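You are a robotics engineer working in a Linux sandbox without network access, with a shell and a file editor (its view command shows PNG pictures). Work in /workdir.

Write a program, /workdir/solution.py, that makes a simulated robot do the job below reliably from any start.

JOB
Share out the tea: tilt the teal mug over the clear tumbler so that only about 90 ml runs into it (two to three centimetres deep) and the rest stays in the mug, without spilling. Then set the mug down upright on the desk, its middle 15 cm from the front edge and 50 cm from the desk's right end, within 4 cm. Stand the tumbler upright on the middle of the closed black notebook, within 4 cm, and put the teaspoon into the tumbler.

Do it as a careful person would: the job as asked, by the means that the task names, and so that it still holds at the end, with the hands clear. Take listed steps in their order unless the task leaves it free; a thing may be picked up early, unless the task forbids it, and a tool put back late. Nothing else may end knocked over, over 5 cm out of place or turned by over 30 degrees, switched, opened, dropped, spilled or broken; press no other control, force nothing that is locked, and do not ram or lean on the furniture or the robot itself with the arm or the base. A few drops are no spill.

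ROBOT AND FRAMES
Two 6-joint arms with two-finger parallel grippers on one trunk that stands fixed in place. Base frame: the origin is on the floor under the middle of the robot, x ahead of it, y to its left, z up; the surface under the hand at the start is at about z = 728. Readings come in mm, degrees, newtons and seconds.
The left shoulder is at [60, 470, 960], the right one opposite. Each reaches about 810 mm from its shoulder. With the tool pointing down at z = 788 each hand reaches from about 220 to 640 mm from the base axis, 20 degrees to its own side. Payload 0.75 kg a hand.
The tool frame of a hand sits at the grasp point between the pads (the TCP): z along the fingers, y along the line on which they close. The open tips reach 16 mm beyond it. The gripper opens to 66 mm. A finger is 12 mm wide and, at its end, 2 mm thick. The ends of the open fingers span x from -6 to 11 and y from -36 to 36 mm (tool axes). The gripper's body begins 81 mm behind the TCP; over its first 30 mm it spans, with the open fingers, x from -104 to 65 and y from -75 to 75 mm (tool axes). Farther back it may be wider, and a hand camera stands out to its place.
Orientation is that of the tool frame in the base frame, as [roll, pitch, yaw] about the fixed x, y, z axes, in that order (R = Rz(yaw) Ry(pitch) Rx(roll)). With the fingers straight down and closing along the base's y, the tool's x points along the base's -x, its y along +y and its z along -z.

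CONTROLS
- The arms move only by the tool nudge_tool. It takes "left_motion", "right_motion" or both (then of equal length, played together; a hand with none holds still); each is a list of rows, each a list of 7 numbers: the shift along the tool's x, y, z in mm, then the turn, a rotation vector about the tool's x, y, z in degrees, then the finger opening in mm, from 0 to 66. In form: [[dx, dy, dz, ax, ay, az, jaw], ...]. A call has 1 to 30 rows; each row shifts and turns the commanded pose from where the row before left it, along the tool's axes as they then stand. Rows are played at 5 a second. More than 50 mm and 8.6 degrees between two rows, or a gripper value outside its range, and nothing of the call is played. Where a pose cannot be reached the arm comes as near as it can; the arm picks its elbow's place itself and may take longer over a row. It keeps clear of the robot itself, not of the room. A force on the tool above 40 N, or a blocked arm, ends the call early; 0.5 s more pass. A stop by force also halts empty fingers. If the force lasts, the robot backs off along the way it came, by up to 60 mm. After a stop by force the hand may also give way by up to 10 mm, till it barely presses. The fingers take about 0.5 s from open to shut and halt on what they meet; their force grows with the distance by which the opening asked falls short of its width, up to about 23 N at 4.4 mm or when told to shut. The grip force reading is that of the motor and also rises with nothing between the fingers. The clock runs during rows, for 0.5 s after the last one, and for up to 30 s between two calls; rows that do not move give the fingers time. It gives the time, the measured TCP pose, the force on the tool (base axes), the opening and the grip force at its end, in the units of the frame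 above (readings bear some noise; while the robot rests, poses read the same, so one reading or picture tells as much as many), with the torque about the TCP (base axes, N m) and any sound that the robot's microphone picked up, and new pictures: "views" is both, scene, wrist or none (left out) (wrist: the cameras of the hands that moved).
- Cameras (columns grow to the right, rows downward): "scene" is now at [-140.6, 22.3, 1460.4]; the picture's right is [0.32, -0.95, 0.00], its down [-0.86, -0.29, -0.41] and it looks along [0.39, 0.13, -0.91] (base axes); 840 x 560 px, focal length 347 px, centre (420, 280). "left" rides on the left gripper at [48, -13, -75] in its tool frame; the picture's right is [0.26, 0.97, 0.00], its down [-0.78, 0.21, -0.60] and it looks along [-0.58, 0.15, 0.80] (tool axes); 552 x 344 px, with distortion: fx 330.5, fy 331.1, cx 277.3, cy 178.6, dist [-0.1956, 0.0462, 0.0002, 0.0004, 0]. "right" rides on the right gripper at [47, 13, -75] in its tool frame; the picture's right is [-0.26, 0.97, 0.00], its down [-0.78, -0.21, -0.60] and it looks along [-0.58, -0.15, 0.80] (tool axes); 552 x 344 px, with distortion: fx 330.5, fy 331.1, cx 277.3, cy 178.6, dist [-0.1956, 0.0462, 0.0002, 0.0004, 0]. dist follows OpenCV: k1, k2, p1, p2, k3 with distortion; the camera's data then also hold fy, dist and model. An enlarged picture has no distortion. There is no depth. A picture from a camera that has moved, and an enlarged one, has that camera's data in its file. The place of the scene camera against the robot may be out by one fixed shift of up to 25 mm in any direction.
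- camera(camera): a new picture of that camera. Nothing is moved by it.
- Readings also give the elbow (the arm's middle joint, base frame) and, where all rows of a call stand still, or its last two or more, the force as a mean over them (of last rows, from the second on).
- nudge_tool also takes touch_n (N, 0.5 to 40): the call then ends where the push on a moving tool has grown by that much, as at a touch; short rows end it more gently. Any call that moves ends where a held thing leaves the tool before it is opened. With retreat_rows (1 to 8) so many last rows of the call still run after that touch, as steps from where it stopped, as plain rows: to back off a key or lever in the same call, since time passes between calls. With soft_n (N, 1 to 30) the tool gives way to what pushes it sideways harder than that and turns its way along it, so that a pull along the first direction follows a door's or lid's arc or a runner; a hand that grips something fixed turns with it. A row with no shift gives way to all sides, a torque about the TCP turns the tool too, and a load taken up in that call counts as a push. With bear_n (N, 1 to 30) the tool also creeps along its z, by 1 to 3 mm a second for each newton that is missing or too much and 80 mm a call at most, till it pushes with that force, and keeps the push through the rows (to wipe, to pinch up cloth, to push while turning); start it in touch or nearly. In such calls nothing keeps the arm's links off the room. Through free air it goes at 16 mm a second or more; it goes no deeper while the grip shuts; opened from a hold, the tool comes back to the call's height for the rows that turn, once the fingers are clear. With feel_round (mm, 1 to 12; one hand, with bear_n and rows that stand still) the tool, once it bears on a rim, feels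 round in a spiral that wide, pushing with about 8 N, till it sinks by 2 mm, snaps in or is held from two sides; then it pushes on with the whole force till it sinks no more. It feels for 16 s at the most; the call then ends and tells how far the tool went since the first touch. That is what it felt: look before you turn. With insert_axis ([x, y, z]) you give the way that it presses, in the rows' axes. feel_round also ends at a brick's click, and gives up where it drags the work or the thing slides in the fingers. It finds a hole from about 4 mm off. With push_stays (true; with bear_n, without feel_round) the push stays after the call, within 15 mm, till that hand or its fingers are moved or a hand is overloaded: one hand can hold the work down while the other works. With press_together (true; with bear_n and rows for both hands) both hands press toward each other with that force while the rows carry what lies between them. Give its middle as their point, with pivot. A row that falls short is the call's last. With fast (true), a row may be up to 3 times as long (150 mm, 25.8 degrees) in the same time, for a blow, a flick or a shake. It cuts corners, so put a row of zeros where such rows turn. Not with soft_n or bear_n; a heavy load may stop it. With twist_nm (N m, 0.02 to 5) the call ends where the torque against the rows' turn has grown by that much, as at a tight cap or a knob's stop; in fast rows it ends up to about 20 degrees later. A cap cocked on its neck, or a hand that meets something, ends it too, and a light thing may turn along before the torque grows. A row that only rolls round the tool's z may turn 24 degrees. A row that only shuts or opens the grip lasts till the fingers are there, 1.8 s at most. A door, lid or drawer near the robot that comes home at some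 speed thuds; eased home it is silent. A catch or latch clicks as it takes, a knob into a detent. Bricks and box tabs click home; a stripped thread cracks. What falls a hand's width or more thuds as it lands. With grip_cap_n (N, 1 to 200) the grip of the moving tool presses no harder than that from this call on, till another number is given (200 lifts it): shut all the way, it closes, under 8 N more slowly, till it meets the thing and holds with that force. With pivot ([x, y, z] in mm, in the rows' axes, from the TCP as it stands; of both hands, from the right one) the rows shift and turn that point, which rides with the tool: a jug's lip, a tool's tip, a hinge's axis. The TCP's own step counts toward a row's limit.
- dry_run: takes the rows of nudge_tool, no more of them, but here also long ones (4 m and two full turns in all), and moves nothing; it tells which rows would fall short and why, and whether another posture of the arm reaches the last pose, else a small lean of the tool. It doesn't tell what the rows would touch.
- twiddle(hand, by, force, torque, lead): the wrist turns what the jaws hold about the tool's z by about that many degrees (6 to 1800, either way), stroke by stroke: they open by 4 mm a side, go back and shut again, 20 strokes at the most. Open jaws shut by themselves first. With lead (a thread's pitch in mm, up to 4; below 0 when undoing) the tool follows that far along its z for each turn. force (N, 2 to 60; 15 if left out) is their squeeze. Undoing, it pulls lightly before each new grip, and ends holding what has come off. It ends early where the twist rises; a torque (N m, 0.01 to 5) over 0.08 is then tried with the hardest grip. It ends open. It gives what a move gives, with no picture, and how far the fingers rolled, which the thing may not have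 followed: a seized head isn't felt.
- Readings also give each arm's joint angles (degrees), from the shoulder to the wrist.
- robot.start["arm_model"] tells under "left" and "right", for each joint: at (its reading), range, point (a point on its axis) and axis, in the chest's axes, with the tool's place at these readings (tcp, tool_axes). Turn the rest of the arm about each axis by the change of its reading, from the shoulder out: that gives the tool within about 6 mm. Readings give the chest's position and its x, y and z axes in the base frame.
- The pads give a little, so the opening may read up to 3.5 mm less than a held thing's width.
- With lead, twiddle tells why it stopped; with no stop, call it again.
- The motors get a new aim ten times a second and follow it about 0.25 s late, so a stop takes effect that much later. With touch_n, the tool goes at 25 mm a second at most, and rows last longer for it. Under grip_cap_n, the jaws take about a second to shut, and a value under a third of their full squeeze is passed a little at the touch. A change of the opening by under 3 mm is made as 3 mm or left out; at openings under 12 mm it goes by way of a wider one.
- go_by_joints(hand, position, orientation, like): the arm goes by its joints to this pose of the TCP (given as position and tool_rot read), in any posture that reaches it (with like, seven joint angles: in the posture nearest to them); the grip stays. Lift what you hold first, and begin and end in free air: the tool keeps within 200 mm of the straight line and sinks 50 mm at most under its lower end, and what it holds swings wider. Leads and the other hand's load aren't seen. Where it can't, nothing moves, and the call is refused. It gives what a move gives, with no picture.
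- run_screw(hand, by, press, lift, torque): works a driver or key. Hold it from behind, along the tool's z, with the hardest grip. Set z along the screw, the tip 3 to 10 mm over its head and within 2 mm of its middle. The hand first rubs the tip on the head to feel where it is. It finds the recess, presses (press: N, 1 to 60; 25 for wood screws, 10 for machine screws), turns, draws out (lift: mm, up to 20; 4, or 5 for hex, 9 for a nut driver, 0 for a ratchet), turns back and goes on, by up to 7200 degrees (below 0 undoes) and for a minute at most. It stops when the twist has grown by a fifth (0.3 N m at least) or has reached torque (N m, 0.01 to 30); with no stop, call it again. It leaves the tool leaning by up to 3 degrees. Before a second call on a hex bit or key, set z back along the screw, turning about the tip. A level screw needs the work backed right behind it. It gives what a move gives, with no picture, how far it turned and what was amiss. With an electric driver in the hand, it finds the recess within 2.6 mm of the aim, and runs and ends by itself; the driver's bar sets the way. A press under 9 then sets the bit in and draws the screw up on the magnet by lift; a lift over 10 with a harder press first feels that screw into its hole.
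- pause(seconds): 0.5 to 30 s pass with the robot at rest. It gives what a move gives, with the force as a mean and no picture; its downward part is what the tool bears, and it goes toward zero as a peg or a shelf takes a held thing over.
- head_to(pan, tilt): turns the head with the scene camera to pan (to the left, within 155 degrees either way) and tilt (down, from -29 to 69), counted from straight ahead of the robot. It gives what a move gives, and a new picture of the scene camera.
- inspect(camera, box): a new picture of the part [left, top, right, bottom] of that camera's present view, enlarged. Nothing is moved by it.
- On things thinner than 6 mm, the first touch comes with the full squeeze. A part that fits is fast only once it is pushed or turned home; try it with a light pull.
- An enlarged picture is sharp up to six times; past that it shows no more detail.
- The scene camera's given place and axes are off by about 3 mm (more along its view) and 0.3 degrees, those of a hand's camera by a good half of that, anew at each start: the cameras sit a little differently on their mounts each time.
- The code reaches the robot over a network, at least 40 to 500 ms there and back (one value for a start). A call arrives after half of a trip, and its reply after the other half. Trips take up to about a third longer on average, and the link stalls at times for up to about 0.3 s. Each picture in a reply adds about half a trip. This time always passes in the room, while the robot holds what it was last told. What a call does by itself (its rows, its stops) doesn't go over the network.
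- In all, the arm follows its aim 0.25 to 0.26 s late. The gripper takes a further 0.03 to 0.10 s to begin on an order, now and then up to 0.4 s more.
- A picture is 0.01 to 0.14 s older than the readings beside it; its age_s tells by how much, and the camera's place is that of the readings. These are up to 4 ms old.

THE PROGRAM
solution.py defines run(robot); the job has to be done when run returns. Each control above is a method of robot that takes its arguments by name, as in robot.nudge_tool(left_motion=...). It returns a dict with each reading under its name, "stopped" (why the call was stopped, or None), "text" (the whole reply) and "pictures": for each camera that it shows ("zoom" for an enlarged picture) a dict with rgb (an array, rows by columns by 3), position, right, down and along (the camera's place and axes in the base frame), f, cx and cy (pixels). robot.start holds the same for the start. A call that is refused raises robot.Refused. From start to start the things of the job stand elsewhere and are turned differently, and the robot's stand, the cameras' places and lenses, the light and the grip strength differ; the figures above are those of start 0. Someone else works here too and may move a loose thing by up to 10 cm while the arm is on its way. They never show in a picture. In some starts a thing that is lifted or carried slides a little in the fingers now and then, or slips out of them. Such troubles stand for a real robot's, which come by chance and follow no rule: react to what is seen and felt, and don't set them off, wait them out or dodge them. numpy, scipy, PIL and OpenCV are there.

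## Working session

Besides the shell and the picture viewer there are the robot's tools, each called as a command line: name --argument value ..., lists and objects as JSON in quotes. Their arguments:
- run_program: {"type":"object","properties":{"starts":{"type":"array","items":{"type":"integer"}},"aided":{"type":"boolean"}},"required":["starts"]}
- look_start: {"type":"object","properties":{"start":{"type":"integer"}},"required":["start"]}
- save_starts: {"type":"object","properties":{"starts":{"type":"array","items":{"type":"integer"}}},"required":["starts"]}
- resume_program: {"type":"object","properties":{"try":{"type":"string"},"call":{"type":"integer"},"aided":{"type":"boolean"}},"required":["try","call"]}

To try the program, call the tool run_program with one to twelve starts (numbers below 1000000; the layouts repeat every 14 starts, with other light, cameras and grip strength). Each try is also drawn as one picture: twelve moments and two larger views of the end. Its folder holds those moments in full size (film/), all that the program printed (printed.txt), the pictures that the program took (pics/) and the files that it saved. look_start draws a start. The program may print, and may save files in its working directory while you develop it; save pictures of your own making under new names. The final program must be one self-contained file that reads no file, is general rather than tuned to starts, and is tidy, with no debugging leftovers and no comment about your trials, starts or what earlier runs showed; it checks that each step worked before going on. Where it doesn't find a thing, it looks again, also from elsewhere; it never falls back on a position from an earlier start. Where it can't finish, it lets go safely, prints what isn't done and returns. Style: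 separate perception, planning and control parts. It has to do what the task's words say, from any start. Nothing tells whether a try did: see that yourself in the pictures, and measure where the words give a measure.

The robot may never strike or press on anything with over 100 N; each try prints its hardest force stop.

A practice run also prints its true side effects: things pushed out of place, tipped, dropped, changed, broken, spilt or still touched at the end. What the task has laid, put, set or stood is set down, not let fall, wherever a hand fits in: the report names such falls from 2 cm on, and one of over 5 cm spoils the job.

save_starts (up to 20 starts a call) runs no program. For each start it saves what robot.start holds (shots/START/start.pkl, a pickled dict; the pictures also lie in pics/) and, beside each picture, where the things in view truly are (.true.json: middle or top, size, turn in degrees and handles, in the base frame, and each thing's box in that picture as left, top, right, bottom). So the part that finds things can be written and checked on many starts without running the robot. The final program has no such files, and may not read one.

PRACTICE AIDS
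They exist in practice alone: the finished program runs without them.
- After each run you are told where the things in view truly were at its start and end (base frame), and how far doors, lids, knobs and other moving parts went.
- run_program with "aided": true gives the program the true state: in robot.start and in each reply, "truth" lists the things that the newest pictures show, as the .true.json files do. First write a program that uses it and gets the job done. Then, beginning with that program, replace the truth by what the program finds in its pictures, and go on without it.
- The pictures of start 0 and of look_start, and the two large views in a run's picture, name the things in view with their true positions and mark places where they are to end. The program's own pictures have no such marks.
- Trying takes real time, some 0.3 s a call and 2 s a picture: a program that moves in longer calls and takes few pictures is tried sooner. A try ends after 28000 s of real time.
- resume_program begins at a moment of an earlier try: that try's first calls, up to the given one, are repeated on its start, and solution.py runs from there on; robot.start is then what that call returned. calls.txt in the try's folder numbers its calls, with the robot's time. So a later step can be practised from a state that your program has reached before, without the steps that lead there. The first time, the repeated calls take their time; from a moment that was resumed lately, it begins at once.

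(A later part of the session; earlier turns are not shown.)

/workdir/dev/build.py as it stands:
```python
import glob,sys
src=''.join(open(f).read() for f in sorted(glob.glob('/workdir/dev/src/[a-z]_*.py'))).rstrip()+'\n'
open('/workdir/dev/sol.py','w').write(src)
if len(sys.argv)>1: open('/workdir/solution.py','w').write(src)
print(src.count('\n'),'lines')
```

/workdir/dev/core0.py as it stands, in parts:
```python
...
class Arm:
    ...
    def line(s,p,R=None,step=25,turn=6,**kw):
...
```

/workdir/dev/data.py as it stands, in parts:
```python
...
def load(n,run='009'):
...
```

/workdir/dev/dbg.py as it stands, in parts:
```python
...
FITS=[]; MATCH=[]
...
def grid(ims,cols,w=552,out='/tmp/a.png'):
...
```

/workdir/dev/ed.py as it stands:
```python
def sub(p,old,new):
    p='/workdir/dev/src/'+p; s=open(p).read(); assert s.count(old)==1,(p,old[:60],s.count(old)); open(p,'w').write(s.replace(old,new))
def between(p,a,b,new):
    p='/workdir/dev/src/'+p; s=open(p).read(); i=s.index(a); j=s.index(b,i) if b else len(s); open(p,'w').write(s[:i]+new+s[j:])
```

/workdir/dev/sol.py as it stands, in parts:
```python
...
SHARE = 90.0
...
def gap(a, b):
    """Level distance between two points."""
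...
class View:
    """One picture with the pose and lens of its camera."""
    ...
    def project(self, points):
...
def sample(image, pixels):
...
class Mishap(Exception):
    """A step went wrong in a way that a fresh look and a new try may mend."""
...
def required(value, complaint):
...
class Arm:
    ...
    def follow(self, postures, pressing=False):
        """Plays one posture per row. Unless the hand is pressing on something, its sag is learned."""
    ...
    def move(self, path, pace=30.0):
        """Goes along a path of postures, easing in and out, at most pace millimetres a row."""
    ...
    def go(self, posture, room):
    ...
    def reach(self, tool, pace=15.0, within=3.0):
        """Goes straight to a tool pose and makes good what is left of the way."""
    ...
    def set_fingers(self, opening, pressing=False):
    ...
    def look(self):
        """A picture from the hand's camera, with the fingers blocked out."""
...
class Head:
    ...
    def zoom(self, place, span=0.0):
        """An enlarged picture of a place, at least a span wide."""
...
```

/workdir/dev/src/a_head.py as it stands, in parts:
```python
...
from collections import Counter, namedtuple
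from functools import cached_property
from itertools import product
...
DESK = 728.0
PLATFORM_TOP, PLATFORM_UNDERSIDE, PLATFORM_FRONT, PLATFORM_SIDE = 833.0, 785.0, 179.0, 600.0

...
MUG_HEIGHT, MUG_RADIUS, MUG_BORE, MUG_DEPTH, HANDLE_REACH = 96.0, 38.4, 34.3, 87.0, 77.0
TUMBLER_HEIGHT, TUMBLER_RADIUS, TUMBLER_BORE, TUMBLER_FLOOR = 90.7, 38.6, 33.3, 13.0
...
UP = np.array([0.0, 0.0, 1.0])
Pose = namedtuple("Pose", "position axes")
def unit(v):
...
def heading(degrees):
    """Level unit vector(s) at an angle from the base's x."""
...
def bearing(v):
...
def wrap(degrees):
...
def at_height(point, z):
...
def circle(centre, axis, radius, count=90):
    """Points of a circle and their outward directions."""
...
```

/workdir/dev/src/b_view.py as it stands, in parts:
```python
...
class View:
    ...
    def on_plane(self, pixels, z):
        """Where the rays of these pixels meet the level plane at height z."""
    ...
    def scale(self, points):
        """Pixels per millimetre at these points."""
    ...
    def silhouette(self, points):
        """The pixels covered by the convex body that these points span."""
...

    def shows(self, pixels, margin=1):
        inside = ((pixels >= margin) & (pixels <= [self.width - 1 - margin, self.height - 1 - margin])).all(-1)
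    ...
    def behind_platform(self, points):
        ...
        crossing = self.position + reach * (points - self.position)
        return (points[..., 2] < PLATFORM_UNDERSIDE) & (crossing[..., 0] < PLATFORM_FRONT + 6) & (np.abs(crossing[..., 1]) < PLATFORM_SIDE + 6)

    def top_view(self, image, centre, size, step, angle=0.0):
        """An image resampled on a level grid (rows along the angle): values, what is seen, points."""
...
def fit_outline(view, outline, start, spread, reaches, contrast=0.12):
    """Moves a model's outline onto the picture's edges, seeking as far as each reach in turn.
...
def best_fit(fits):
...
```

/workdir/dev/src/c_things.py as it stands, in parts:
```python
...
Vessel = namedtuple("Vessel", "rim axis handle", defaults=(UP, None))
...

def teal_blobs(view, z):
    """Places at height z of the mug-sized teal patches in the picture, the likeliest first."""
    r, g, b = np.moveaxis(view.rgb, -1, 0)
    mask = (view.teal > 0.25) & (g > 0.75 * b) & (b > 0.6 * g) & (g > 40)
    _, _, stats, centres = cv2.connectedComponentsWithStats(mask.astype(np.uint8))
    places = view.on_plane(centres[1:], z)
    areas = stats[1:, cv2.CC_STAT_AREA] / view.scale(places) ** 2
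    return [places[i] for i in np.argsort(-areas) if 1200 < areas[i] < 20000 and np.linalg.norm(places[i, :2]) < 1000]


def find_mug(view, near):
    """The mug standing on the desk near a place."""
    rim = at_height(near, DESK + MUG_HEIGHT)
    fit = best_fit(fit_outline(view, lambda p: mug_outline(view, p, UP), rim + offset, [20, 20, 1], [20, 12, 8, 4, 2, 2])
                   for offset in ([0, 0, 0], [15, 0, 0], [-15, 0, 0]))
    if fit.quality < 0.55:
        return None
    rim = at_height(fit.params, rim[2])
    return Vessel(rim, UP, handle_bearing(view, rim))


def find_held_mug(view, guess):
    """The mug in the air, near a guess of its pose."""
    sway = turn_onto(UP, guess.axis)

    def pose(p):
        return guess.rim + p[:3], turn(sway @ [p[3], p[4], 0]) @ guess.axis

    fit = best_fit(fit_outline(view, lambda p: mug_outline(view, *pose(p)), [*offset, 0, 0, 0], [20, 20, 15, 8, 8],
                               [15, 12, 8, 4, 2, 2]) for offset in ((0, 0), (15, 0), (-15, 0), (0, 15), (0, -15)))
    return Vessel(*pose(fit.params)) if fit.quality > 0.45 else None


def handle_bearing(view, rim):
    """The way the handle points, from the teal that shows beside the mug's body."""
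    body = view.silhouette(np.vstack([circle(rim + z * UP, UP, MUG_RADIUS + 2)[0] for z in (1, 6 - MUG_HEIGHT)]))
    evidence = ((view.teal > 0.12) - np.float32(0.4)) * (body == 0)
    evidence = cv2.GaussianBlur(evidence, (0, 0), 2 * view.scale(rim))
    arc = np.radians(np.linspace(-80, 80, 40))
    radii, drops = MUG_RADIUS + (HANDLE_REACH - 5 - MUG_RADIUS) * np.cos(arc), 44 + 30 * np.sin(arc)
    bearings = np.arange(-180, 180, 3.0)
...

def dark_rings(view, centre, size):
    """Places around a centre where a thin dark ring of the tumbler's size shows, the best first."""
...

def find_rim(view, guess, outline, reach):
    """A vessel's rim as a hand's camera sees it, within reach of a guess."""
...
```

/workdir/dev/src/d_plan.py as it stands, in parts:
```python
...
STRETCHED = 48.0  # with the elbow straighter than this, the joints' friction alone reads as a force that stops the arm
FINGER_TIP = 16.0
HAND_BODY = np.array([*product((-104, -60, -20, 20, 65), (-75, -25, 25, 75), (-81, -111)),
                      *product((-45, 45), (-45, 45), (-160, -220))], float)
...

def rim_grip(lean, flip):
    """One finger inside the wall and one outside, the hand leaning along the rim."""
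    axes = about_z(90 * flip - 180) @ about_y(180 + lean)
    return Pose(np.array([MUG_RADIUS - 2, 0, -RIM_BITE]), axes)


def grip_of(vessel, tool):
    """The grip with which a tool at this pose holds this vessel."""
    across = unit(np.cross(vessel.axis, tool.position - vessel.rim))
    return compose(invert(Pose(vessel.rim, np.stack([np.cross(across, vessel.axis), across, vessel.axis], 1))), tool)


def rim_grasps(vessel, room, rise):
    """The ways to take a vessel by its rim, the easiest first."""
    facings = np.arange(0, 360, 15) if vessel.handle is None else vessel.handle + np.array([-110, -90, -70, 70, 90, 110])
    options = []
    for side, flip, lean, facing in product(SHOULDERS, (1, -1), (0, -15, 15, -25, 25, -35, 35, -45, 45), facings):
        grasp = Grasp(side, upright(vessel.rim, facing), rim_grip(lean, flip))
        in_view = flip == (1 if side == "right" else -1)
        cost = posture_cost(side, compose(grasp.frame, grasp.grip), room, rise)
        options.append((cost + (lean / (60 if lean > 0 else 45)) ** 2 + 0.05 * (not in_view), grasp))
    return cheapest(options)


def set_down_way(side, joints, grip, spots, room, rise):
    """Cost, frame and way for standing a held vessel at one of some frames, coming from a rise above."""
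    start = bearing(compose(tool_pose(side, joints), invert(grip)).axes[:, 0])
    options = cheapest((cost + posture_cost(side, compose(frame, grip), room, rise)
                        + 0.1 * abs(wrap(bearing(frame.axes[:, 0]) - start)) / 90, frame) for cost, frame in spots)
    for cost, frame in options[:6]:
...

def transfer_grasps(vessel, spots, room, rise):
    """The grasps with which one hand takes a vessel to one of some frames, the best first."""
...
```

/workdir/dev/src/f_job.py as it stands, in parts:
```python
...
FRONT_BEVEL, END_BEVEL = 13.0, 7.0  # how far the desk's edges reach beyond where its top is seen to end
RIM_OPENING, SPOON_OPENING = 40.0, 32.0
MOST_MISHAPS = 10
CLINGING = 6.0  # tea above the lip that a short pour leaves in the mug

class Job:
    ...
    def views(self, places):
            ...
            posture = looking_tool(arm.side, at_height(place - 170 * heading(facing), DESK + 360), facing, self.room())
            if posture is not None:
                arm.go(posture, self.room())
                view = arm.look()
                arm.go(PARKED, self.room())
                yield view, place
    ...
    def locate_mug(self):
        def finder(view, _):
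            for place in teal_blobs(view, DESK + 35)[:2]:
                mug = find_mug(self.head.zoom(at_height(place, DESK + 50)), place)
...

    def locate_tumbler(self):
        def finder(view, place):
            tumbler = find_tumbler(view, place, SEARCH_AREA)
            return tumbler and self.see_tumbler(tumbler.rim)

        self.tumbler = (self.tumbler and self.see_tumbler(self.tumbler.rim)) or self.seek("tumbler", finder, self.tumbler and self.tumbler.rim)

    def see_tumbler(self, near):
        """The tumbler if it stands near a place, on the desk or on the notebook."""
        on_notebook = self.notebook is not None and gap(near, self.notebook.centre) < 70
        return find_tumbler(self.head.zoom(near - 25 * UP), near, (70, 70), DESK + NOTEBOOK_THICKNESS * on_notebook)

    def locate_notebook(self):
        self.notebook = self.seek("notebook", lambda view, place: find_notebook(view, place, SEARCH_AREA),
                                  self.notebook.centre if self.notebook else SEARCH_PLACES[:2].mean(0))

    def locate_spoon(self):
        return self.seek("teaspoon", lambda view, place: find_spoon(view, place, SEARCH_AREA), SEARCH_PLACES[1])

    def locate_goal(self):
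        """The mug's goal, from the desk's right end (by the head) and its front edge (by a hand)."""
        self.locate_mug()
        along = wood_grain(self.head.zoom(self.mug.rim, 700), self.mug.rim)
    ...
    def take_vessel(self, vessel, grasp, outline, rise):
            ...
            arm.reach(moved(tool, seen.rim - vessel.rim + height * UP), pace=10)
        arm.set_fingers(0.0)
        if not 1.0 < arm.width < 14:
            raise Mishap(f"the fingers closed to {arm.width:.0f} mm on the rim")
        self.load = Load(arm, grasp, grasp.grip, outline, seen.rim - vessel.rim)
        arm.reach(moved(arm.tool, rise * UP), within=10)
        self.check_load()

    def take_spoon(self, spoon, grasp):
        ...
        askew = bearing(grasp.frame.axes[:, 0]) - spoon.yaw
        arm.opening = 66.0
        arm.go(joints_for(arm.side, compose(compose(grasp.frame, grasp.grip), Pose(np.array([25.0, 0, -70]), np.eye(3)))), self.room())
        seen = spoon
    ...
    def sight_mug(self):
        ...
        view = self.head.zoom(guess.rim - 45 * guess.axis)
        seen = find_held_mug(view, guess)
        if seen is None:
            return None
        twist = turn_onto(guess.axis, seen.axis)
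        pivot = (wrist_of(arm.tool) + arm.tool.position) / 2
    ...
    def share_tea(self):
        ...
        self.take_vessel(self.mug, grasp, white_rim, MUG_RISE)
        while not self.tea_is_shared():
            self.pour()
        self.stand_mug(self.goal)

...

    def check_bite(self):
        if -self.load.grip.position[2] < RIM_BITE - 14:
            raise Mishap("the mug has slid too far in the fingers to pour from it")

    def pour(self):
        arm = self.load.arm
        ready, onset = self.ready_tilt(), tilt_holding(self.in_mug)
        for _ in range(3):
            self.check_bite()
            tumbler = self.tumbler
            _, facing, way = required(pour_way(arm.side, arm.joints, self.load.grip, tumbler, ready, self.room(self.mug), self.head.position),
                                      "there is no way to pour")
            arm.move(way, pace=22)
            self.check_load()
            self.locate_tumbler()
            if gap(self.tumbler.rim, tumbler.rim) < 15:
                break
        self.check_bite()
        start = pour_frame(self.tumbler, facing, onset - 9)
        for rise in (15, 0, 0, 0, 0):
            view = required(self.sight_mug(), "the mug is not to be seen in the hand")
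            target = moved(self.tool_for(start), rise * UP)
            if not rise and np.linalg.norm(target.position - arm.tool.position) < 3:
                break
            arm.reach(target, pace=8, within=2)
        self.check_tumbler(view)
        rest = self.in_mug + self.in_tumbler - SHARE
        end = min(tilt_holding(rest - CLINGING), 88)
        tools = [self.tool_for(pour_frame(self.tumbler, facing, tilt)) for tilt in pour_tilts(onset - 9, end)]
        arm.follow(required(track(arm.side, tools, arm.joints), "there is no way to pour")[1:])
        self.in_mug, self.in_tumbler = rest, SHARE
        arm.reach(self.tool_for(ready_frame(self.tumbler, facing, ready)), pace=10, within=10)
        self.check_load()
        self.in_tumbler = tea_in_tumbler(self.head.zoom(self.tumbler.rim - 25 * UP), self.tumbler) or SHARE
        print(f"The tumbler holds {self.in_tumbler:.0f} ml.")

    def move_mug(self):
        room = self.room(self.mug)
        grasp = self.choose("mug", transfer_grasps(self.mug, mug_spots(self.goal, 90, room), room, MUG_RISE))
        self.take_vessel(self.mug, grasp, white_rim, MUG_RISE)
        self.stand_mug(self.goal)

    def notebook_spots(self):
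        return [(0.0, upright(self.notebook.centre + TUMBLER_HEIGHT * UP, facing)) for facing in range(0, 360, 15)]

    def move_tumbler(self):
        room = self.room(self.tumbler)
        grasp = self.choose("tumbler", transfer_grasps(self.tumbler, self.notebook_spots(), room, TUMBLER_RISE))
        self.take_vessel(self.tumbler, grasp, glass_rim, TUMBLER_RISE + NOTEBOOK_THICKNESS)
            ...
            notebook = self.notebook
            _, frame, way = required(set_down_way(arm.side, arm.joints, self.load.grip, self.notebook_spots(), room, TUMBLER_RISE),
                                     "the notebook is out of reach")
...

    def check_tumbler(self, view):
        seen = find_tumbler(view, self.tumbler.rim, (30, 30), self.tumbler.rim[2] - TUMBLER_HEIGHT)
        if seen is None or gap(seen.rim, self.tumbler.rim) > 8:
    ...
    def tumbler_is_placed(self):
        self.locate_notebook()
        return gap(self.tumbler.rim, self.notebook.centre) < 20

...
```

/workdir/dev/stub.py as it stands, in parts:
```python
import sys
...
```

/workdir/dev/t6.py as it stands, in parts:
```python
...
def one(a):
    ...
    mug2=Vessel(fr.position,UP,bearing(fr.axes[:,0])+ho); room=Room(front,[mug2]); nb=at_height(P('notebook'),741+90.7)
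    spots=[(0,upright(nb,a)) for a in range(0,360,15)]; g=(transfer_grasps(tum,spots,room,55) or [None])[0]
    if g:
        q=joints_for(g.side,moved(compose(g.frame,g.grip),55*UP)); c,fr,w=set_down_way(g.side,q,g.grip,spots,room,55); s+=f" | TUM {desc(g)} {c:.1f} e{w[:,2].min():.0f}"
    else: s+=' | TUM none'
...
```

```bash
cd /workdir/dev; cp stub.py ../solution.py; cat > t16.py <<'E'
from dbg import *
ims=[]
for rgb,pos,axes,f,c,tp,ta in pickle.load(open('../runs/017_start0/finger.pkl','rb')):
    v=View(dict(rgb=rgb,position=pos,right=axes[0],down=axes[1],along=axes[2],f=f[0],cx=c[0]+.5,cy=c[1]+.5))
    k=0 if abs(ta[:,1]@unit(tp-pos))>0.7 else 1
    a,b=np.meshgrid(np.arange(-70,70,0.3),np.arange(-110,40,0.3))
    P=tp+a[...,None]*ta[:,k]+b[...,None]*ta[:,2]
    im=sample(v.rgb,v.project(P))[:,:,::-1]; im=np.clip((im/255.)**0.6*255,0,255).astype(np.uint8).copy()
    for g in range(-60,70,20): cv2.line(im,(int((g+70)/.3),0),(int((g+70)/.3),500),(0,255,0) if g else (0,0,255),1)
    for g in range(-100,40,20): cv2.line(im,(0,int((g+110)/.3)),(500,int((g+110)/.3)),(0,255,0) if g else (0,0,255),1)
    cv2.putText(im,'xy'[k],(5,20),0,0.8,(0,255,255),2); ims.append(im)
grid(ims,len(ims),467)
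E
python t16.py && echo ok
```

```text
ok
```

View /tmp/a.png

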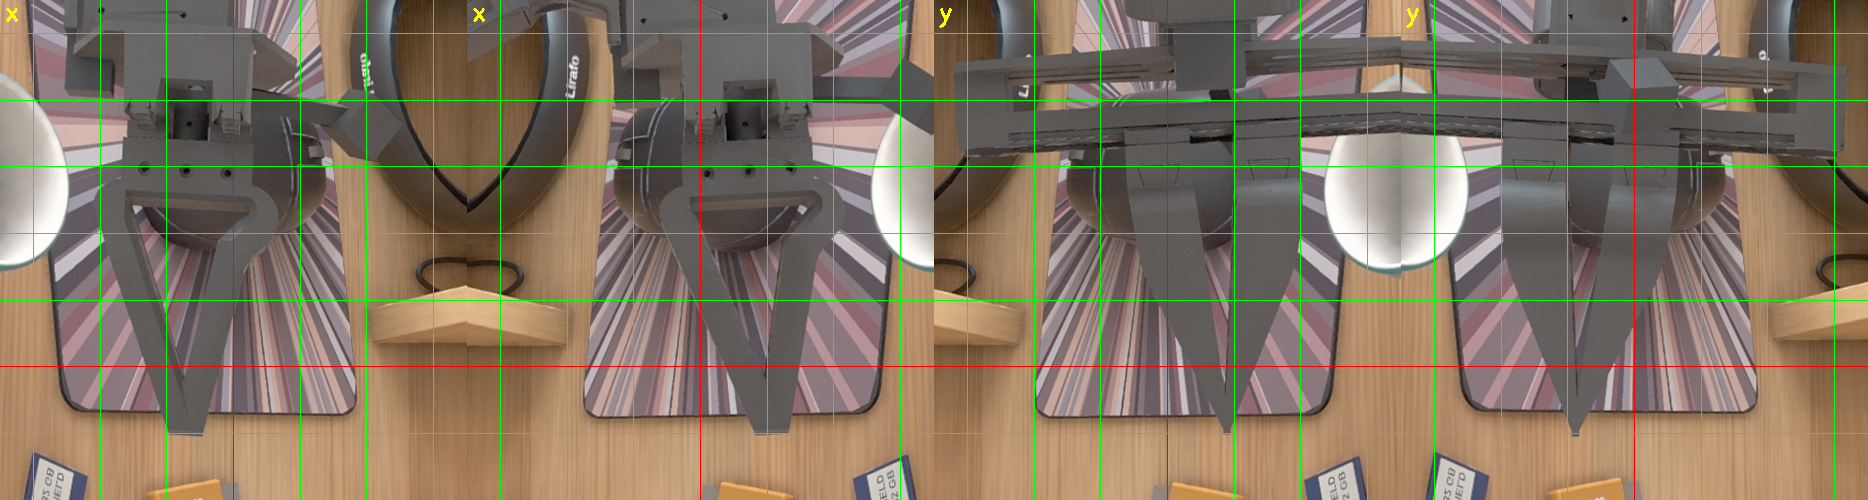

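```bash
cd /workdir/dev; cat > e1.py <<'E'
from ed import *
# --- view
sub('a_head.py',"PLATFORM_TOP, PLATFORM_UNDERSIDE, PLATFORM_FRONT, PLATFORM_SIDE = 833.0, 785.0, 179.0, 600.0","PLATFORM_TOP, PLATFORM_FRONT, PLATFORM_SIDE = 833.0, 179.0, 600.0")
sub('a_head.py',"from functools import","from contextlib import suppress\nfrom functools import")
sub('b_view.py',"return (points[..., 2] < PLATFORM_UNDERSIDE) & (crossing","return (points[..., 2] < PLATFORM_TOP - 30) & (crossing")
sub('b_view.py','''    def shows(self, pixels, margin=1):''','''    def block_black(self):
        """Blocks out black patches, such as a hand, all but their borders."""
        black = (self.rgb.max(-1) < 90) & (np.ptp(self.rgb, axis=-1) < 25)
        self.blocked |= cv2.dilate(cv2.erode(black.astype(np.uint8), np.ones((13, 13))), np.ones((9, 9)))

    def shows(self, pixels, margin=1):''')
# --- things
between('c_things.py','def teal_blobs','def find_held_mug','''def teal_blobs(view, z):
    """Places at height z of the teal patches that may belong to the mug, the largest first."""
    r, g, b = np.moveaxis(view.rgb, -1, 0)
    mask = (view.teal > 0.25) & (g > 0.75 * b) & (b > 0.6 * g) & (g > 40)
    _, _, stats, centres = cv2.connectedComponentsWithStats(mask.astype(np.uint8))
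    places = view.on_plane(centres[1:], z)
    areas = stats[1:, cv2.CC_STAT_AREA] / view.scale(places) ** 2
    return [places[i] for i in np.argsort(-areas) if 200 < areas[i] < 20000 and np.linalg.norm(places[i, :2]) < 1000]


def rim_places(view, image, centre, size, ridge):
    """Places around a centre where a rim shows, as a dark ridge or a bright edge, the best first."""
    margin = int(TUMBLER_RADIUS) + 5
    values, seen, points = view.top_view(image, centre, np.add(size, 2 * margin), 1.0)
    values = np.where(seen, values, np.nan)
    rows, columns = np.subtract(values.shape, 2 * margin)

    def shifted(offset):
        row, column = margin + offset[:2].round().astype(int)
        return values[row:row + rows, column:column + columns]

    score = np.zeros((rows, columns), np.float32)
    for outward in heading(np.arange(0, 360, 6)):
        inner, middle, outer = (shifted(outward * (TUMBLER_RADIUS + d)) for d in (-3, 0, 3))
        score += np.nan_to_num(np.clip(np.minimum(inner, outer) - middle if ridge else (inner - outer) / 3, -0.03, 0.15))
    places = []
    for _ in range(3):
        row, column = np.unravel_index(score.argmax(), score.shape)
        places.append(points[margin + row, margin + column])
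        cv2.circle(score, (int(column), int(row)), 8, -9, -1)
    return places


def find_mug(view, near):
    """The mug standing on the desk near a place."""
    rim = at_height(near, DESK + MUG_HEIGHT)
    fit = best_fit(fit_outline(view, lambda p: mug_outline(view, p, UP), place, [20, 20, 1], [12, 8, 4, 2, 2])
                   for place in rim_places(view, view.red, rim, (150, 150), ridge=False))
    if fit.quality < 0.55:
        return None
    rim = at_height(fit.params, rim[2])
    return Vessel(rim, UP, handle_bearing(view, rim))


def mug_body(mug, margin):
    """Points that span the mug without its handle, grown by a margin."""
    return np.vstack([circle(mug.rim + z * mug.axis, mug.axis, MUG_RADIUS + margin)[0] for z in (margin / 2, 8 - margin - MUG_HEIGHT)])


''')
sub('c_things.py',"    body = view.silhouette(np.vstack([circle(rim + z * UP, UP, MUG_RADIUS + 2)[0] for z in (1, 6 - MUG_HEIGHT)]))\n","    body = view.silhouette(mug_body(Vessel(rim), 2))\n")
between('c_things.py','def dark_rings','def find_rim(','''def find_tumbler(view, near, size, floor=DESK, least=0.45):
    """The tumbler standing on a floor, within an area around a place, if at least this share of its rim shows."""
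    rim = at_height(near, floor + TUMBLER_HEIGHT)
    fit = best_fit(fit_outline(view, lambda p: glass_rim(view, p, UP), place, [10, 10, 1], [3, 2, 2], contrast=0.06)
                   for place in rim_places(view, view.light, rim, size, ridge=True))
    return Vessel(at_height(fit.params, rim[2])) if fit.quality > least else None


''')
# --- plan
between('d_plan.py','def rim_grip(','def set_down_way','''def rim_grip(lean, flip):
    """One finger inside the wall and one outside, the hand leaning along the rim, the wedge of the pad centred."""
    axes = about_z(90 * flip - 180) @ about_y(180 + lean)
    depth = RIM_BITE + FINGER_TIP - max(abs(lean) - FINGER_TAPER, 0) / 2
    edges = np.r_[0, depth * np.tan(np.radians([lean - FINGER_TAPER, lean + FINGER_TAPER]))]
    tip = np.array([MUG_RADIUS - 2, flip * (edges.min() + edges.max()) / 2, -depth])
    return Pose(tip - axes @ [FINGER_MIDDLE, 0, FINGER_TIP], axes)


def grip_of(vessel, tool):
    """The grip with which a tool at this pose holds this vessel."""
    closing = tool.axes[:, 1] * np.sign(tool.axes[:, 1] @ (tool.position - vessel.rim))
    across = unit(np.cross(vessel.axis, closing))
    return compose(invert(Pose(vessel.rim, np.stack([np.cross(across, vessel.axis), across, vessel.axis], 1))), tool)


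def rim_grasps(vessel, room, rise):
    """The ways to take a vessel by its rim, the easiest first."""
    facings = np.arange(0, 360, 15) if vessel.handle is None else vessel.handle + np.array([-110, -90, -70, 70, 90, 110])
    options = []
    for side, flip, lean, facing in product(SHOULDERS, (1, -1), (0, -10, 10, -18, 18, -26, 26), facings):
        grasp = Grasp(side, upright(vessel.rim, facing), rim_grip(lean, flip))
        in_view = flip == (1 if side == "right" else -1)
        cost = posture_cost(side, compose(grasp.frame, grasp.grip), room, rise)
        options.append((cost + (lean / (40 if lean > 0 else 30)) ** 2 + 0.05 * (not in_view), grasp))
    return cheapest(options)


''')
sub('d_plan.py',"FINGER_TIP = 16.0\n","FINGER_TIP, FINGER_MIDDLE, FINGER_TAPER = 16.0, 2.5, 15.0\n")
E
python e1.py && python build.py && python - <<'E'
from dbg import *
for flip in(1,-1):
  for lean in (0,10,18,-18,26):
    g=rim_grip(lean,flip); tip=g.position+g.axes@[2.5,0,16]; top=tip+g.axes[:,2]*tip[2]/-g.axes[2,2]
    print(flip,lean,g.position,'tip',tip,'rim crossing',top)
E
time python t6.py 2>&1 | cut -c1-110
```

```text
1514 lines
1 0 [ 36.4  -2.5 -20. ] tip [ 36.4   0.  -36. ] rim crossing [36.4  0.   0. ]
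1 10 [ 36.4   1.6 -20.7] tip [ 36.4   6.8 -36. ] rim crossing [36.4  0.5  0. ]
1 18 [ 36.4   3.9 -20.1] tip [ 36.4  11.2 -34.5] rim crossing [36.4 -0.   0. ]
1 -18 [ 36.4  -8.6 -18.5] tip [ 36.4 -11.2 -34.5] rim crossing [36.4  0.   0. ]
1 26 [ 36.4   4.  -17.2] tip [ 36.4  13.3 -30.5] rim crossing [36.4 -1.6  0. ]
-1 0 [ 36.4   2.5 -20. ] tip [ 36.4   0.  -36. ] rim crossing [36.4 -0.   0. ]
-1 10 [ 36.4  -1.6 -20.7] tip [ 36.4  -6.8 -36. ] rim crossing [36.4 -0.5  0. ]
-1 18 [ 36.4  -3.9 -20.1] tip [ 36.4 -11.2 -34.5] rim crossing [36.4  0.   0. ]
-1 -18 [ 36.4   8.6 -18.5] tip [ 36.4  11.2 -34.5] rim crossing [36.4 -0.   0. ]
-1 26 [ 36.4  -4.  -17.2] tip [ 36.4 -13.3 -30.5] rim crossing [36.4  1.6  0. ]
 0  d155 MUG r f 157 l-10 e111 pour 0.7 f90 e92/103 set 0.0 10 | TUM r f  90 l-26 e 86 0.2 e56 | SP l f-180 l 
 1  d184 MUG r f -30 l-10 e109 pour 0.6 f90 e81/81 set 0.0 10 | TUM r f  45 l-18 e 75 0.6 e54 | SP l f-111 l 1
 2  d192 MUG r f   2 l-10 e119 pour 0.6 f100 e75/75 set 0.0 10 | TUM l f 105 l  0 e 69 0.0 e66 | SP l f 103 l 
 3  d142 MUG r f  66 l 10 e 83 pour 1.0 f100 e58/58 set 0.0 10 | TUM l f  60 l-26 e 63 0.0 e61 | SP l f -56 l 
 4  d136 MUG r f 155 l-10 e109 pour 0.7 f90 e90/102 set 0.0 10 | TUM l f 165 l-26 e 58 0.0 e56 | SP l f -27 l-
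 5  d174 MUG r f -24 l-10 e 95 pour 0.6 f90 e81/84 set 0.0 10 | TUM l f  45 l-26 e 66 0.0 e64 | SP l f -66 l-1
 6  d152 MUG r f  93 l-10 e 99 pour 0.6 f100 e69/69 set 0.0 10 | TUM l f  90 l-10 e 69 0.0 e67 | SP l f-107 l 
 7  d228 MUG r f  53 l-10 e115 pour 0.6 f100 e65/65 set 0.0 10 | TUM l f  75 l-10 e 65 0.0 e62 | SP l f  -7 l 
 8  d124 MUG r f-138 l-10 e 95 pour 0.7 f90 e75/100 set 0.0 10 | TUM r f  75 l-26 e 86 1.3 e50 | SP l f  68 l 
 9  d164 MUG r f 111 l-10 e113 pour 0.6 f80 e78/78 set 0.1 10 | TUM r f  30 l-26 e 75 2.7 e36 | SP l f 135 l-2
10  d191 MUG r f  29 l-10 e105 pour 0.6 f100 e80/80 set 0.0 10 | TUM l f  45 l-18 e 66 0.0 e63 | SP l f -72 l 
11  d175 MUG r f  -8 l-10 e122 pour 0.6 f100 e73/73 set 0.0 10 | TUM l f 105 l  0 e 71 0.0 e69 | SP l f  77 l 
12  d199 MUG r f  -9 l 10 e102 pour 1.0 f110 e57/57 set 0.0 10 | TUM l f 105 l  0 e 72 0.0 e69 | SP l f 129 l 
13  d133 MUG r f 111 l-10 e 92 pour 0.6 f100 e73/78 set 0.0 10 | TUM l f 165 l-10 e 65 0.0 e62 | SP l f-136 l 
real	0m33.921s
user	1m5.642s
sys	0m0.118s
```

```bash
cd /workdir/dev; cat > e2.py <<'E'
from ed import *
sub('d_plan.py','''def transfer_grasps(''','''def tumbler_spots(notebook):
    """Frames that put the tumbler on the notebook's middle, or nearer to a hand that cannot reach so far."""
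    middle = notebook.centre + TUMBLER_HEIGHT * UP
    places = [(0.0, middle)] + [(cost, middle + shift * heading(bearing(shoulder - middle)))
                                for cost, shift in ((0.4, 15), (1.5, 38)) for shoulder in SHOULDERS.values()]
    return [(cost, upright(place, facing)) for cost, place in places for facing in range(0, 360, 15)]


def transfer_grasps(''')
between('f_job.py','    def notebook_spots','    def move_tumbler','')
sub('f_job.py','transfer_grasps(self.tumbler, self.notebook_spots(), room','transfer_grasps(self.tumbler, tumbler_spots(self.notebook), room')
sub('f_job.py','self.load.grip, self.notebook_spots(), room','self.load.grip, tumbler_spots(notebook), room')
sub('f_job.py','return gap(self.tumbler.rim, self.notebook.centre) < 20','return gap(self.tumbler.rim, self.notebook.centre) < 26')
# looking
sub('f_job.py','''            if posture is not None:
                arm.go(posture, self.room())
                view = arm.look()''','''            if posture is not None:
                arm.opening = WIDE_OPEN
                arm.go(posture, self.room())
                view = arm.look()''')
sub('f_job.py','RIM_OPENING, SPOON_OPENING = 40.0, 32.0','WIDE_OPEN, RIM_OPENING, SPOON_OPENING = 66.0, 40.0, 32.0')
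sub('f_job.py','        arm.opening = 66.0\n','        arm.opening = WIDE_OPEN\n')
sub('f_job.py','teal_blobs(view, DESK + 35)[:2]','teal_blobs(view, DESK + 45)[:3]')
between('f_job.py','    def locate_tumbler','    def locate_notebook','''    def locate_tumbler(self):
        def finder(view, place):
            tumbler = find_tumbler(view, place, SEARCH_AREA)
            return tumbler and self.see_tumbler(tumbler.rim)

        last = self.tumbler and self.tumbler.rim
        self.tumbler = (self.tumbler and self.see_tumbler(last)) or self.see_tumbler_on_notebook() or self.seek("tumbler", finder, last)

    def see_tumbler(self, near):
        """The tumbler if it stands near a place, on the desk or on the notebook."""
        if self.notebook and gap(near, self.notebook.centre) < 70:
            return self.see_tumbler_on_notebook()
        return find_tumbler(self.head.zoom(near - 25 * UP), near, (70, 70))

    def see_tumbler_on_notebook(self):
        """Little of the rim shows against the black cover, but nothing else there looks like it."""
        if self.notebook is None:
            return None
        centre = self.notebook.centre
        return find_tumbler(self.head.zoom(centre + 65 * UP), centre, (130, 130), centre[2], least=0.33)

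''')
sub('f_job.py','''        seen = find_held_mug(view, guess)
        if seen is None:
            return None
''','''        view.block_black()
        seen = find_held_mug(view, guess)
        if seen is None:
            return None
        view.blocked |= view.silhouette(mug_body(seen, 2))
''')
sub('f_job.py','self.tumbler.rim[2] - TUMBLER_HEIGHT)','self.tumbler.rim[2] - TUMBLER_HEIGHT, least=0.3)')
sub('f_job.py','''        arm.set_fingers(0.0)
        if not 1.0 < arm.width < 14:
            raise Mishap(f"the fingers closed to {arm.width:.0f} mm on the rim")
        self.load = Load(arm, grasp, grasp.grip, outline, seen.rim - vessel.rim)
        arm.reach(moved(arm.tool, rise * UP), within=10)
        self.check_load()
''','''        if arm.tool.position[2] > (tool.position + seen.rim - vessel.rim)[2] + 6:
            raise Mishap("the fingers do not get down over the rim")
        arm.set_fingers(0.0)
        if not 1.0 < arm.width < 10:
            raise Mishap(f"the fingers closed to {arm.width:.0f} mm on the rim")
        self.load = Load(arm, grasp, grasp.grip, outline, seen.rim - vessel.rim)
        arm.reach(moved(arm.tool, rise * UP), pace=9, within=12)
        self.check_load()
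        self.check_bite()
''')
between('f_job.py','    def check_bite','    def move_mug','''    def pour(self):
        """Brings the mug's lip over the tumbler, tilts it as far as the rest allows, and measures the share."""
        arm, total = self.load.arm, self.in_mug + self.in_tumbler
        ready, start = self.ready_tilt(), tilt_holding(self.in_mug) - 9
        facing = self.bring_mug_over(ready)
        for rise in (15, 0, 0, 0, 0):
            view = required(self.sight_mug(), "the mug is not to be seen in the hand")
            target = moved(self.tool_for(pour_frame(self.tumbler, facing, start)), rise * UP)
            if not rise and np.linalg.norm(target.position - arm.tool.position) < 3:
                break
            arm.reach(target, pace=8, within=2)
        self.check_tumbler(view)
        end = min(tilt_holding(total - SHARE - CLINGING), 88)
        tools = [self.tool_for(pour_frame(self.tumbler, facing, tilt)) for tilt in pour_tilts(start, end)]
        postures = required(track(arm.side, tools, arm.joints), "there is no way to pour")[1:]
        self.in_mug, self.in_tumbler = total - SHARE, SHARE
        with suppress(Stall):
            arm.follow(postures)
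        arm.reach(self.tool_for(ready_frame(self.tumbler, facing, ready)), pace=10, within=10)
        self.check_load()
        self.in_tumbler = tea_in_tumbler(self.head.zoom(self.tumbler.rim - 25 * UP), self.tumbler) or SHARE
        self.in_mug = total - self.in_tumbler
        print(f"The tumbler holds {self.in_tumbler:.0f} ml.")

    def bring_mug_over(self, tilt):
        """Carries the mug over the tumbler, following it if it is moved; gives the side that it pours from."""
        arm = self.load.arm
        for _ in range(3):
            tumbler = self.tumbler
            _, facing, way = required(pour_way(arm.side, arm.joints, self.load.grip, tumbler, tilt, self.room(self.mug), self.head.position),
                                      "there is no way to pour")
            arm.move(way, pace=22)
            self.check_load()
            self.check_bite()
            self.locate_tumbler()
            if gap(self.tumbler.rim, tumbler.rim) < 15:
                return facing
        raise Mishap("the tumbler does not stay in its place")

''')
sub('f_job.py','''        while not self.tea_is_shared():
            self.pour()
''','''        for _ in range(3):
            if not self.tea_is_shared():
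                self.pour()
''')
sub('f_job.py','''    def check_tumbler(''','''    def check_bite(self):
        if self.load.grip.position[2] > self.load.grasp.grip.position[2] + 13:
            raise Mishap("the rim has slid too far in the fingers")

    def check_tumbler(''')
sub('f_job.py',"CLINGING = 6.0","CLINGING = 3.0")
E
python e2.py && python build.py && sed -i 's/spots=\[(0,upright(nb,a)) for a in range(0,360,15)\]/spots=tumbler_spots(Flat(nb-90.7*UP,0))/; s/{c:.1f} e{w\[:,2\].min():.0f}"$/{c:.1f} e{w[:,2].min():.0f} off{gap(fr.position,nb):.0f}"/' t6.py && time python t6.py 2>&1 | cut -c1-8,68-
```

```text
1542 lines
 0  d155M r f  90 l-26 e 86 0.2 e56 off0 | SP l f-180 l 10 e117 in 0.0 f45 s76 e57 clr47 7s
 1  d184 r f 150 l-18 e 72 0.2 e65 off0 | SP l f-111 l 10 e115 in 0.0 f45 s76 e64 clr47 6s
 2  d192M l f 105 l  0 e 69 0.0 e66 off0 | SP l f 103 l  0 e117 in 0.0 f45 s76 e81 clr39 7s
 3  d142M l f  60 l-26 e 63 0.0 e61 off0 | SP l f -56 l 10 e116 in 0.0 f45 s76 e73 clr47 5s
 4  d136M l f 165 l-26 e 58 0.0 e56 off0 | SP l f -27 l-10 e137 in 0.1 f45 s68 e77 clr29 6s
 5  d174 l f  45 l-26 e 66 0.0 e64 off0 | SP l f -66 l-10 e138 in 0.1 f45 s68 e78 clr29 6s
 6  d152M l f  90 l-10 e 69 0.0 e67 off0 | SP l f-107 l 10 e137 in 0.0 f45 s76 e69 clr47 6s
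 7  d228M l f  75 l-10 e 65 0.0 e62 off0 | SP l f  -7 l  0 e127 in 0.0 f30 s76 e95 clr39 6s
 8  d124M r f  90 l-26 e 83 0.5 e52 off0 | SP l f  68 l 10 e111 in 0.0 f60 s76 e71 clr47 6s
 9  d164 r f 180 l-26 e 73 0.9 e56 off15 | SP l f 135 l-20 e 46 in 0.5 f90 s60 e43 clr17 4s
10  d191M l f  45 l-18 e 66 0.0 e63 off0 | SP l f -72 l 10 e122 in 0.0 f45 s76 e72 clr47 6s
11  d175M l f 105 l  0 e 71 0.0 e69 off0 | SP l f  77 l 10 e127 in 0.0 f45 s76 e76 clr47 6s
12  d199M l f 105 l  0 e 72 0.0 e69 off0 | SP l f 129 l 20 e128 in 0.0 f30 s76 e92 clr57 5s
13  d133M l f 165 l-10 e 65 0.0 e62 off0 | SP l f-136 l 10 e120 in 0.0 f45 s76 e64 clr47 6s
real	0m43.075s
user	1m22.932s
sys	0m0.208s
```

```bash
cd /workdir/dev; cat > t17.py <<'E'
from dbg import *
from multiprocessing import Pool
S=pickle.load(open('/tmp/zooms.pkl','rb'))
def one(s):
    v=View(s['pic'],s['pos']-np.array(s['pic']['position'])); out=[]
    m=s['T'].get('mug'); t=s['T'].get('tumbler'); nb=s['T'].get('notebook'); tag=(s['run'],s['n'])
    if m and m['centre'][2]<777 and m['tilt']<2:
        ax=at_height(np.array(m['centre'])-19*heading(m['yaw']),824)
        if v.shows(v.project(circle(ax,UP,45)[0])).mean()>0.95:
            B=teal_blobs(v,DESK+45)[:3]; r=None
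            for i,b in enumerate(B):
                FITS.clear(); r=find_mug(v,b)
                if r: break
            out.append(('mug',round(gap(r.rim,ax),1) if r else 999,round(float(last()[2].quality),2) if B else 0,round(abs(wrap(r.handle-m['yaw']))) if r else 0,len(B),round(float(v.scale(ax)),1),tag))
    if nb:
        c=at_height(nb['centre'],741)
        if v.shows(v.project(c+80*UP),100):
            FITS.clear(); r=find_tumbler(v,c,(130,130),741,least=0); q=round(float(last()[2].quality),2)
            on=t and gap(t['centre'],c)<60 and t['centre'][2]<790
            if on: out.append(('on',q,round(gap(r.rim,t['centre']),1),round(float(v.scale(c)),1),tag))
            elif not t or gap(t['centre'],c)>130: out.append(('off',q,round(float(v.scale(c)),1),tag))
    if t and t['centre'][2]<776 and t['tilt']<2:
        rim=at_height(t['centre'],818.7)
        if v.shows(v.project(circle(rim,UP,45)[0])).mean()>0.95 and v.scale(rim)>2 and (not m or m['centre'][2]<777):
            FITS.clear(); r=tea_in_tumbler(v,Vessel(rim)); out.append(('tea',r and round(r),round(float(last()[2].quality),2),tag))
    return out
R=sum(Pool(2).map(one,S),[])
M=sorted([r for r in R if r[0]=='mug'],key=lambda r:-r[1]); print(len(M),*M[:8],sep='\n'); print(*sorted(M,key=lambda r:r[2])[:3],*sorted(M,key=lambda r:-r[3])[:3],sep='\n')
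print(*sorted(r for r in R if r[0]=='on')[:6],sep='\n'); print(*sorted(r for r in R if r[0]=='off')[-6:],sep='\n')
print([ (r[1],r[2],r[3][0][2:]) for r in R if r[0]=='tea'])
E
time python t17.py
```

```text
215
('mug', 4.2, 0.93, 2, 1, 1.2, ('016_start9', 6))
('mug', 4.2, 0.9, 2, 1, 1.3, ('016_start9', 15))
('mug', 4.2, 0.92, 2, 1, 1.4, ('016_start9', 17))
('mug', 4.1, 0.91, 2, 1, 1.4, ('016_start9', 4))
('mug', 4.1, 0.89, 2, 1, 2.7, ('016_start9', 12))
('mug', 4.1, 0.89, 2, 1, 2.7, ('016_start9', 16))
('mug', 4.1, 0.89, 2, 1, 2.7, ('016_start9', 19))
('mug', 4.1, 0.87, 0, 1, 1.4, ('016_start9', 31))
('mug', 1.2, 0.75, 1, 1, 1.3, ('015_start2', 62))
('mug', 2.6, 0.76, 1, 1, 1.3, ('014_start2', 15))
('mug', 2.8, 0.78, 1, 1, 1.3, ('015_start2', 15))
('mug', 3.1, 0.88, 3, 1, 2.7, ('016_start4', 61))
('mug', 3.1, 0.88, 3, 1, 2.7, ('016_start4', 95))
('mug', 3.1, 0.88, 3, 1, 2.7, ('016_start4', 126))
('on', 0.36, 2.1, 1.2, ('016_start2', 142))
('on', 0.37, 0.7, 1.3, ('015_start1', 98))
('on', 0.37, 0.8, 1.2, ('015_start1', 133))
('on', 0.37, 2.0, 1.2, ('016_start2', 163))
('on', 0.39, 1.0, 1.2, ('016_start2', 99))
('on', 0.4, 1.0, 1.2, ('015_start1', 97))
('off', 0.23, 1.2, ('016_start4', 63))
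('off', 0.23, 2.3, ('014_start2', 40))
('off', 0.24, 1.2, ('014_start2', 62))
('off', 0.24, 2.3, ('016_start2', 34))
('off', 0.27, 1.2, ('015_start2', 65))
('off', 0.27, 2.3, ('016_start2', 38))
[(None, 0.0, '3_start0'), (None, 0.0, '3_start0'), (None, 0.0, '3_start0'), (None, 0.0, '3_start0'), (None, 0.0, '3_start0'), (95, 1.0, '3_start0'), (None, 0.0, '4_start0'), (None, 0.0, '4_start0'), (None, 0.0, '4_start0'), (None, 0.0, '4_start0'), (None, 0.0, '4_start0'), (None, 0.43, '4_start1'), (97, 0.97, '4_start1'), (None, 0.07, '4_start2'), (101, 1.0, '4_start2'), (None, 0.37, '4_start3'), (None, 0.37, '4_start3'), (None, 0.37, '4_start3'), (None, 0.4, '4_start3'), (None, 0.37, '4_start3'), (None, 0.0, '5_start0'), (None, 0.0, '5_start0'), (None, 0.0, '5_start0'), (None, 0.0, '5_start0'), (None, 0.0, '5_start0'), (97, 1.0, '5_start0'), (97, 1.0, '5_start0'), (None, 0.4, '5_start1'), (97, 0.93, '5_start1'), (None, 0.07, '5_start2'), (104, 1.0, '5_start2'), (None, 0.4, '5_start3'), (None, 0.37, '5_start3'), (None, 0.37, '5_start3'), (None, 0.43, '5_start3'), (None, 0.37, '5_start3'), (None, 0.4, '5_start3'), (None, 0.4, '5_start3'), (None, 0.07, '6_start2'), (98, 1.0, '6_start2'), (None, 0.4, '6_start3'), (None, 0.37, '6_start3'), (None, 0.4, '6_start3'), (None, 0.37, '6_start3'), (None, 0.4, '6_start3'), (None, 0.37, '6_start3'), (None, 0.37, '6_start3'), (None, 0.37, '6_start3'), (None, 0.4, '6_start3'), (None, 0.37, '6_start3'), (None, 0.4, '6_start3'), (None, 0.37, '6_start3'), (None, 0.37, '6_start3'), (None, 0.37, '6_start3'), (84, 0.8, '6_start3'), (None, 0.2, '6_start4'), (None, 0.17, '6_start4'), (None, 0.23, '6_start4'), (None, 0.2, '6_start4'), (None, 0.13, '6_start4'), (98, 0.8, '6_start4'), (None, 0.37, '6_start9'), (None, 0.4, '6_start9')]
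real	0m30.327s
user	0m51.451s
sys	0m5.487s
```

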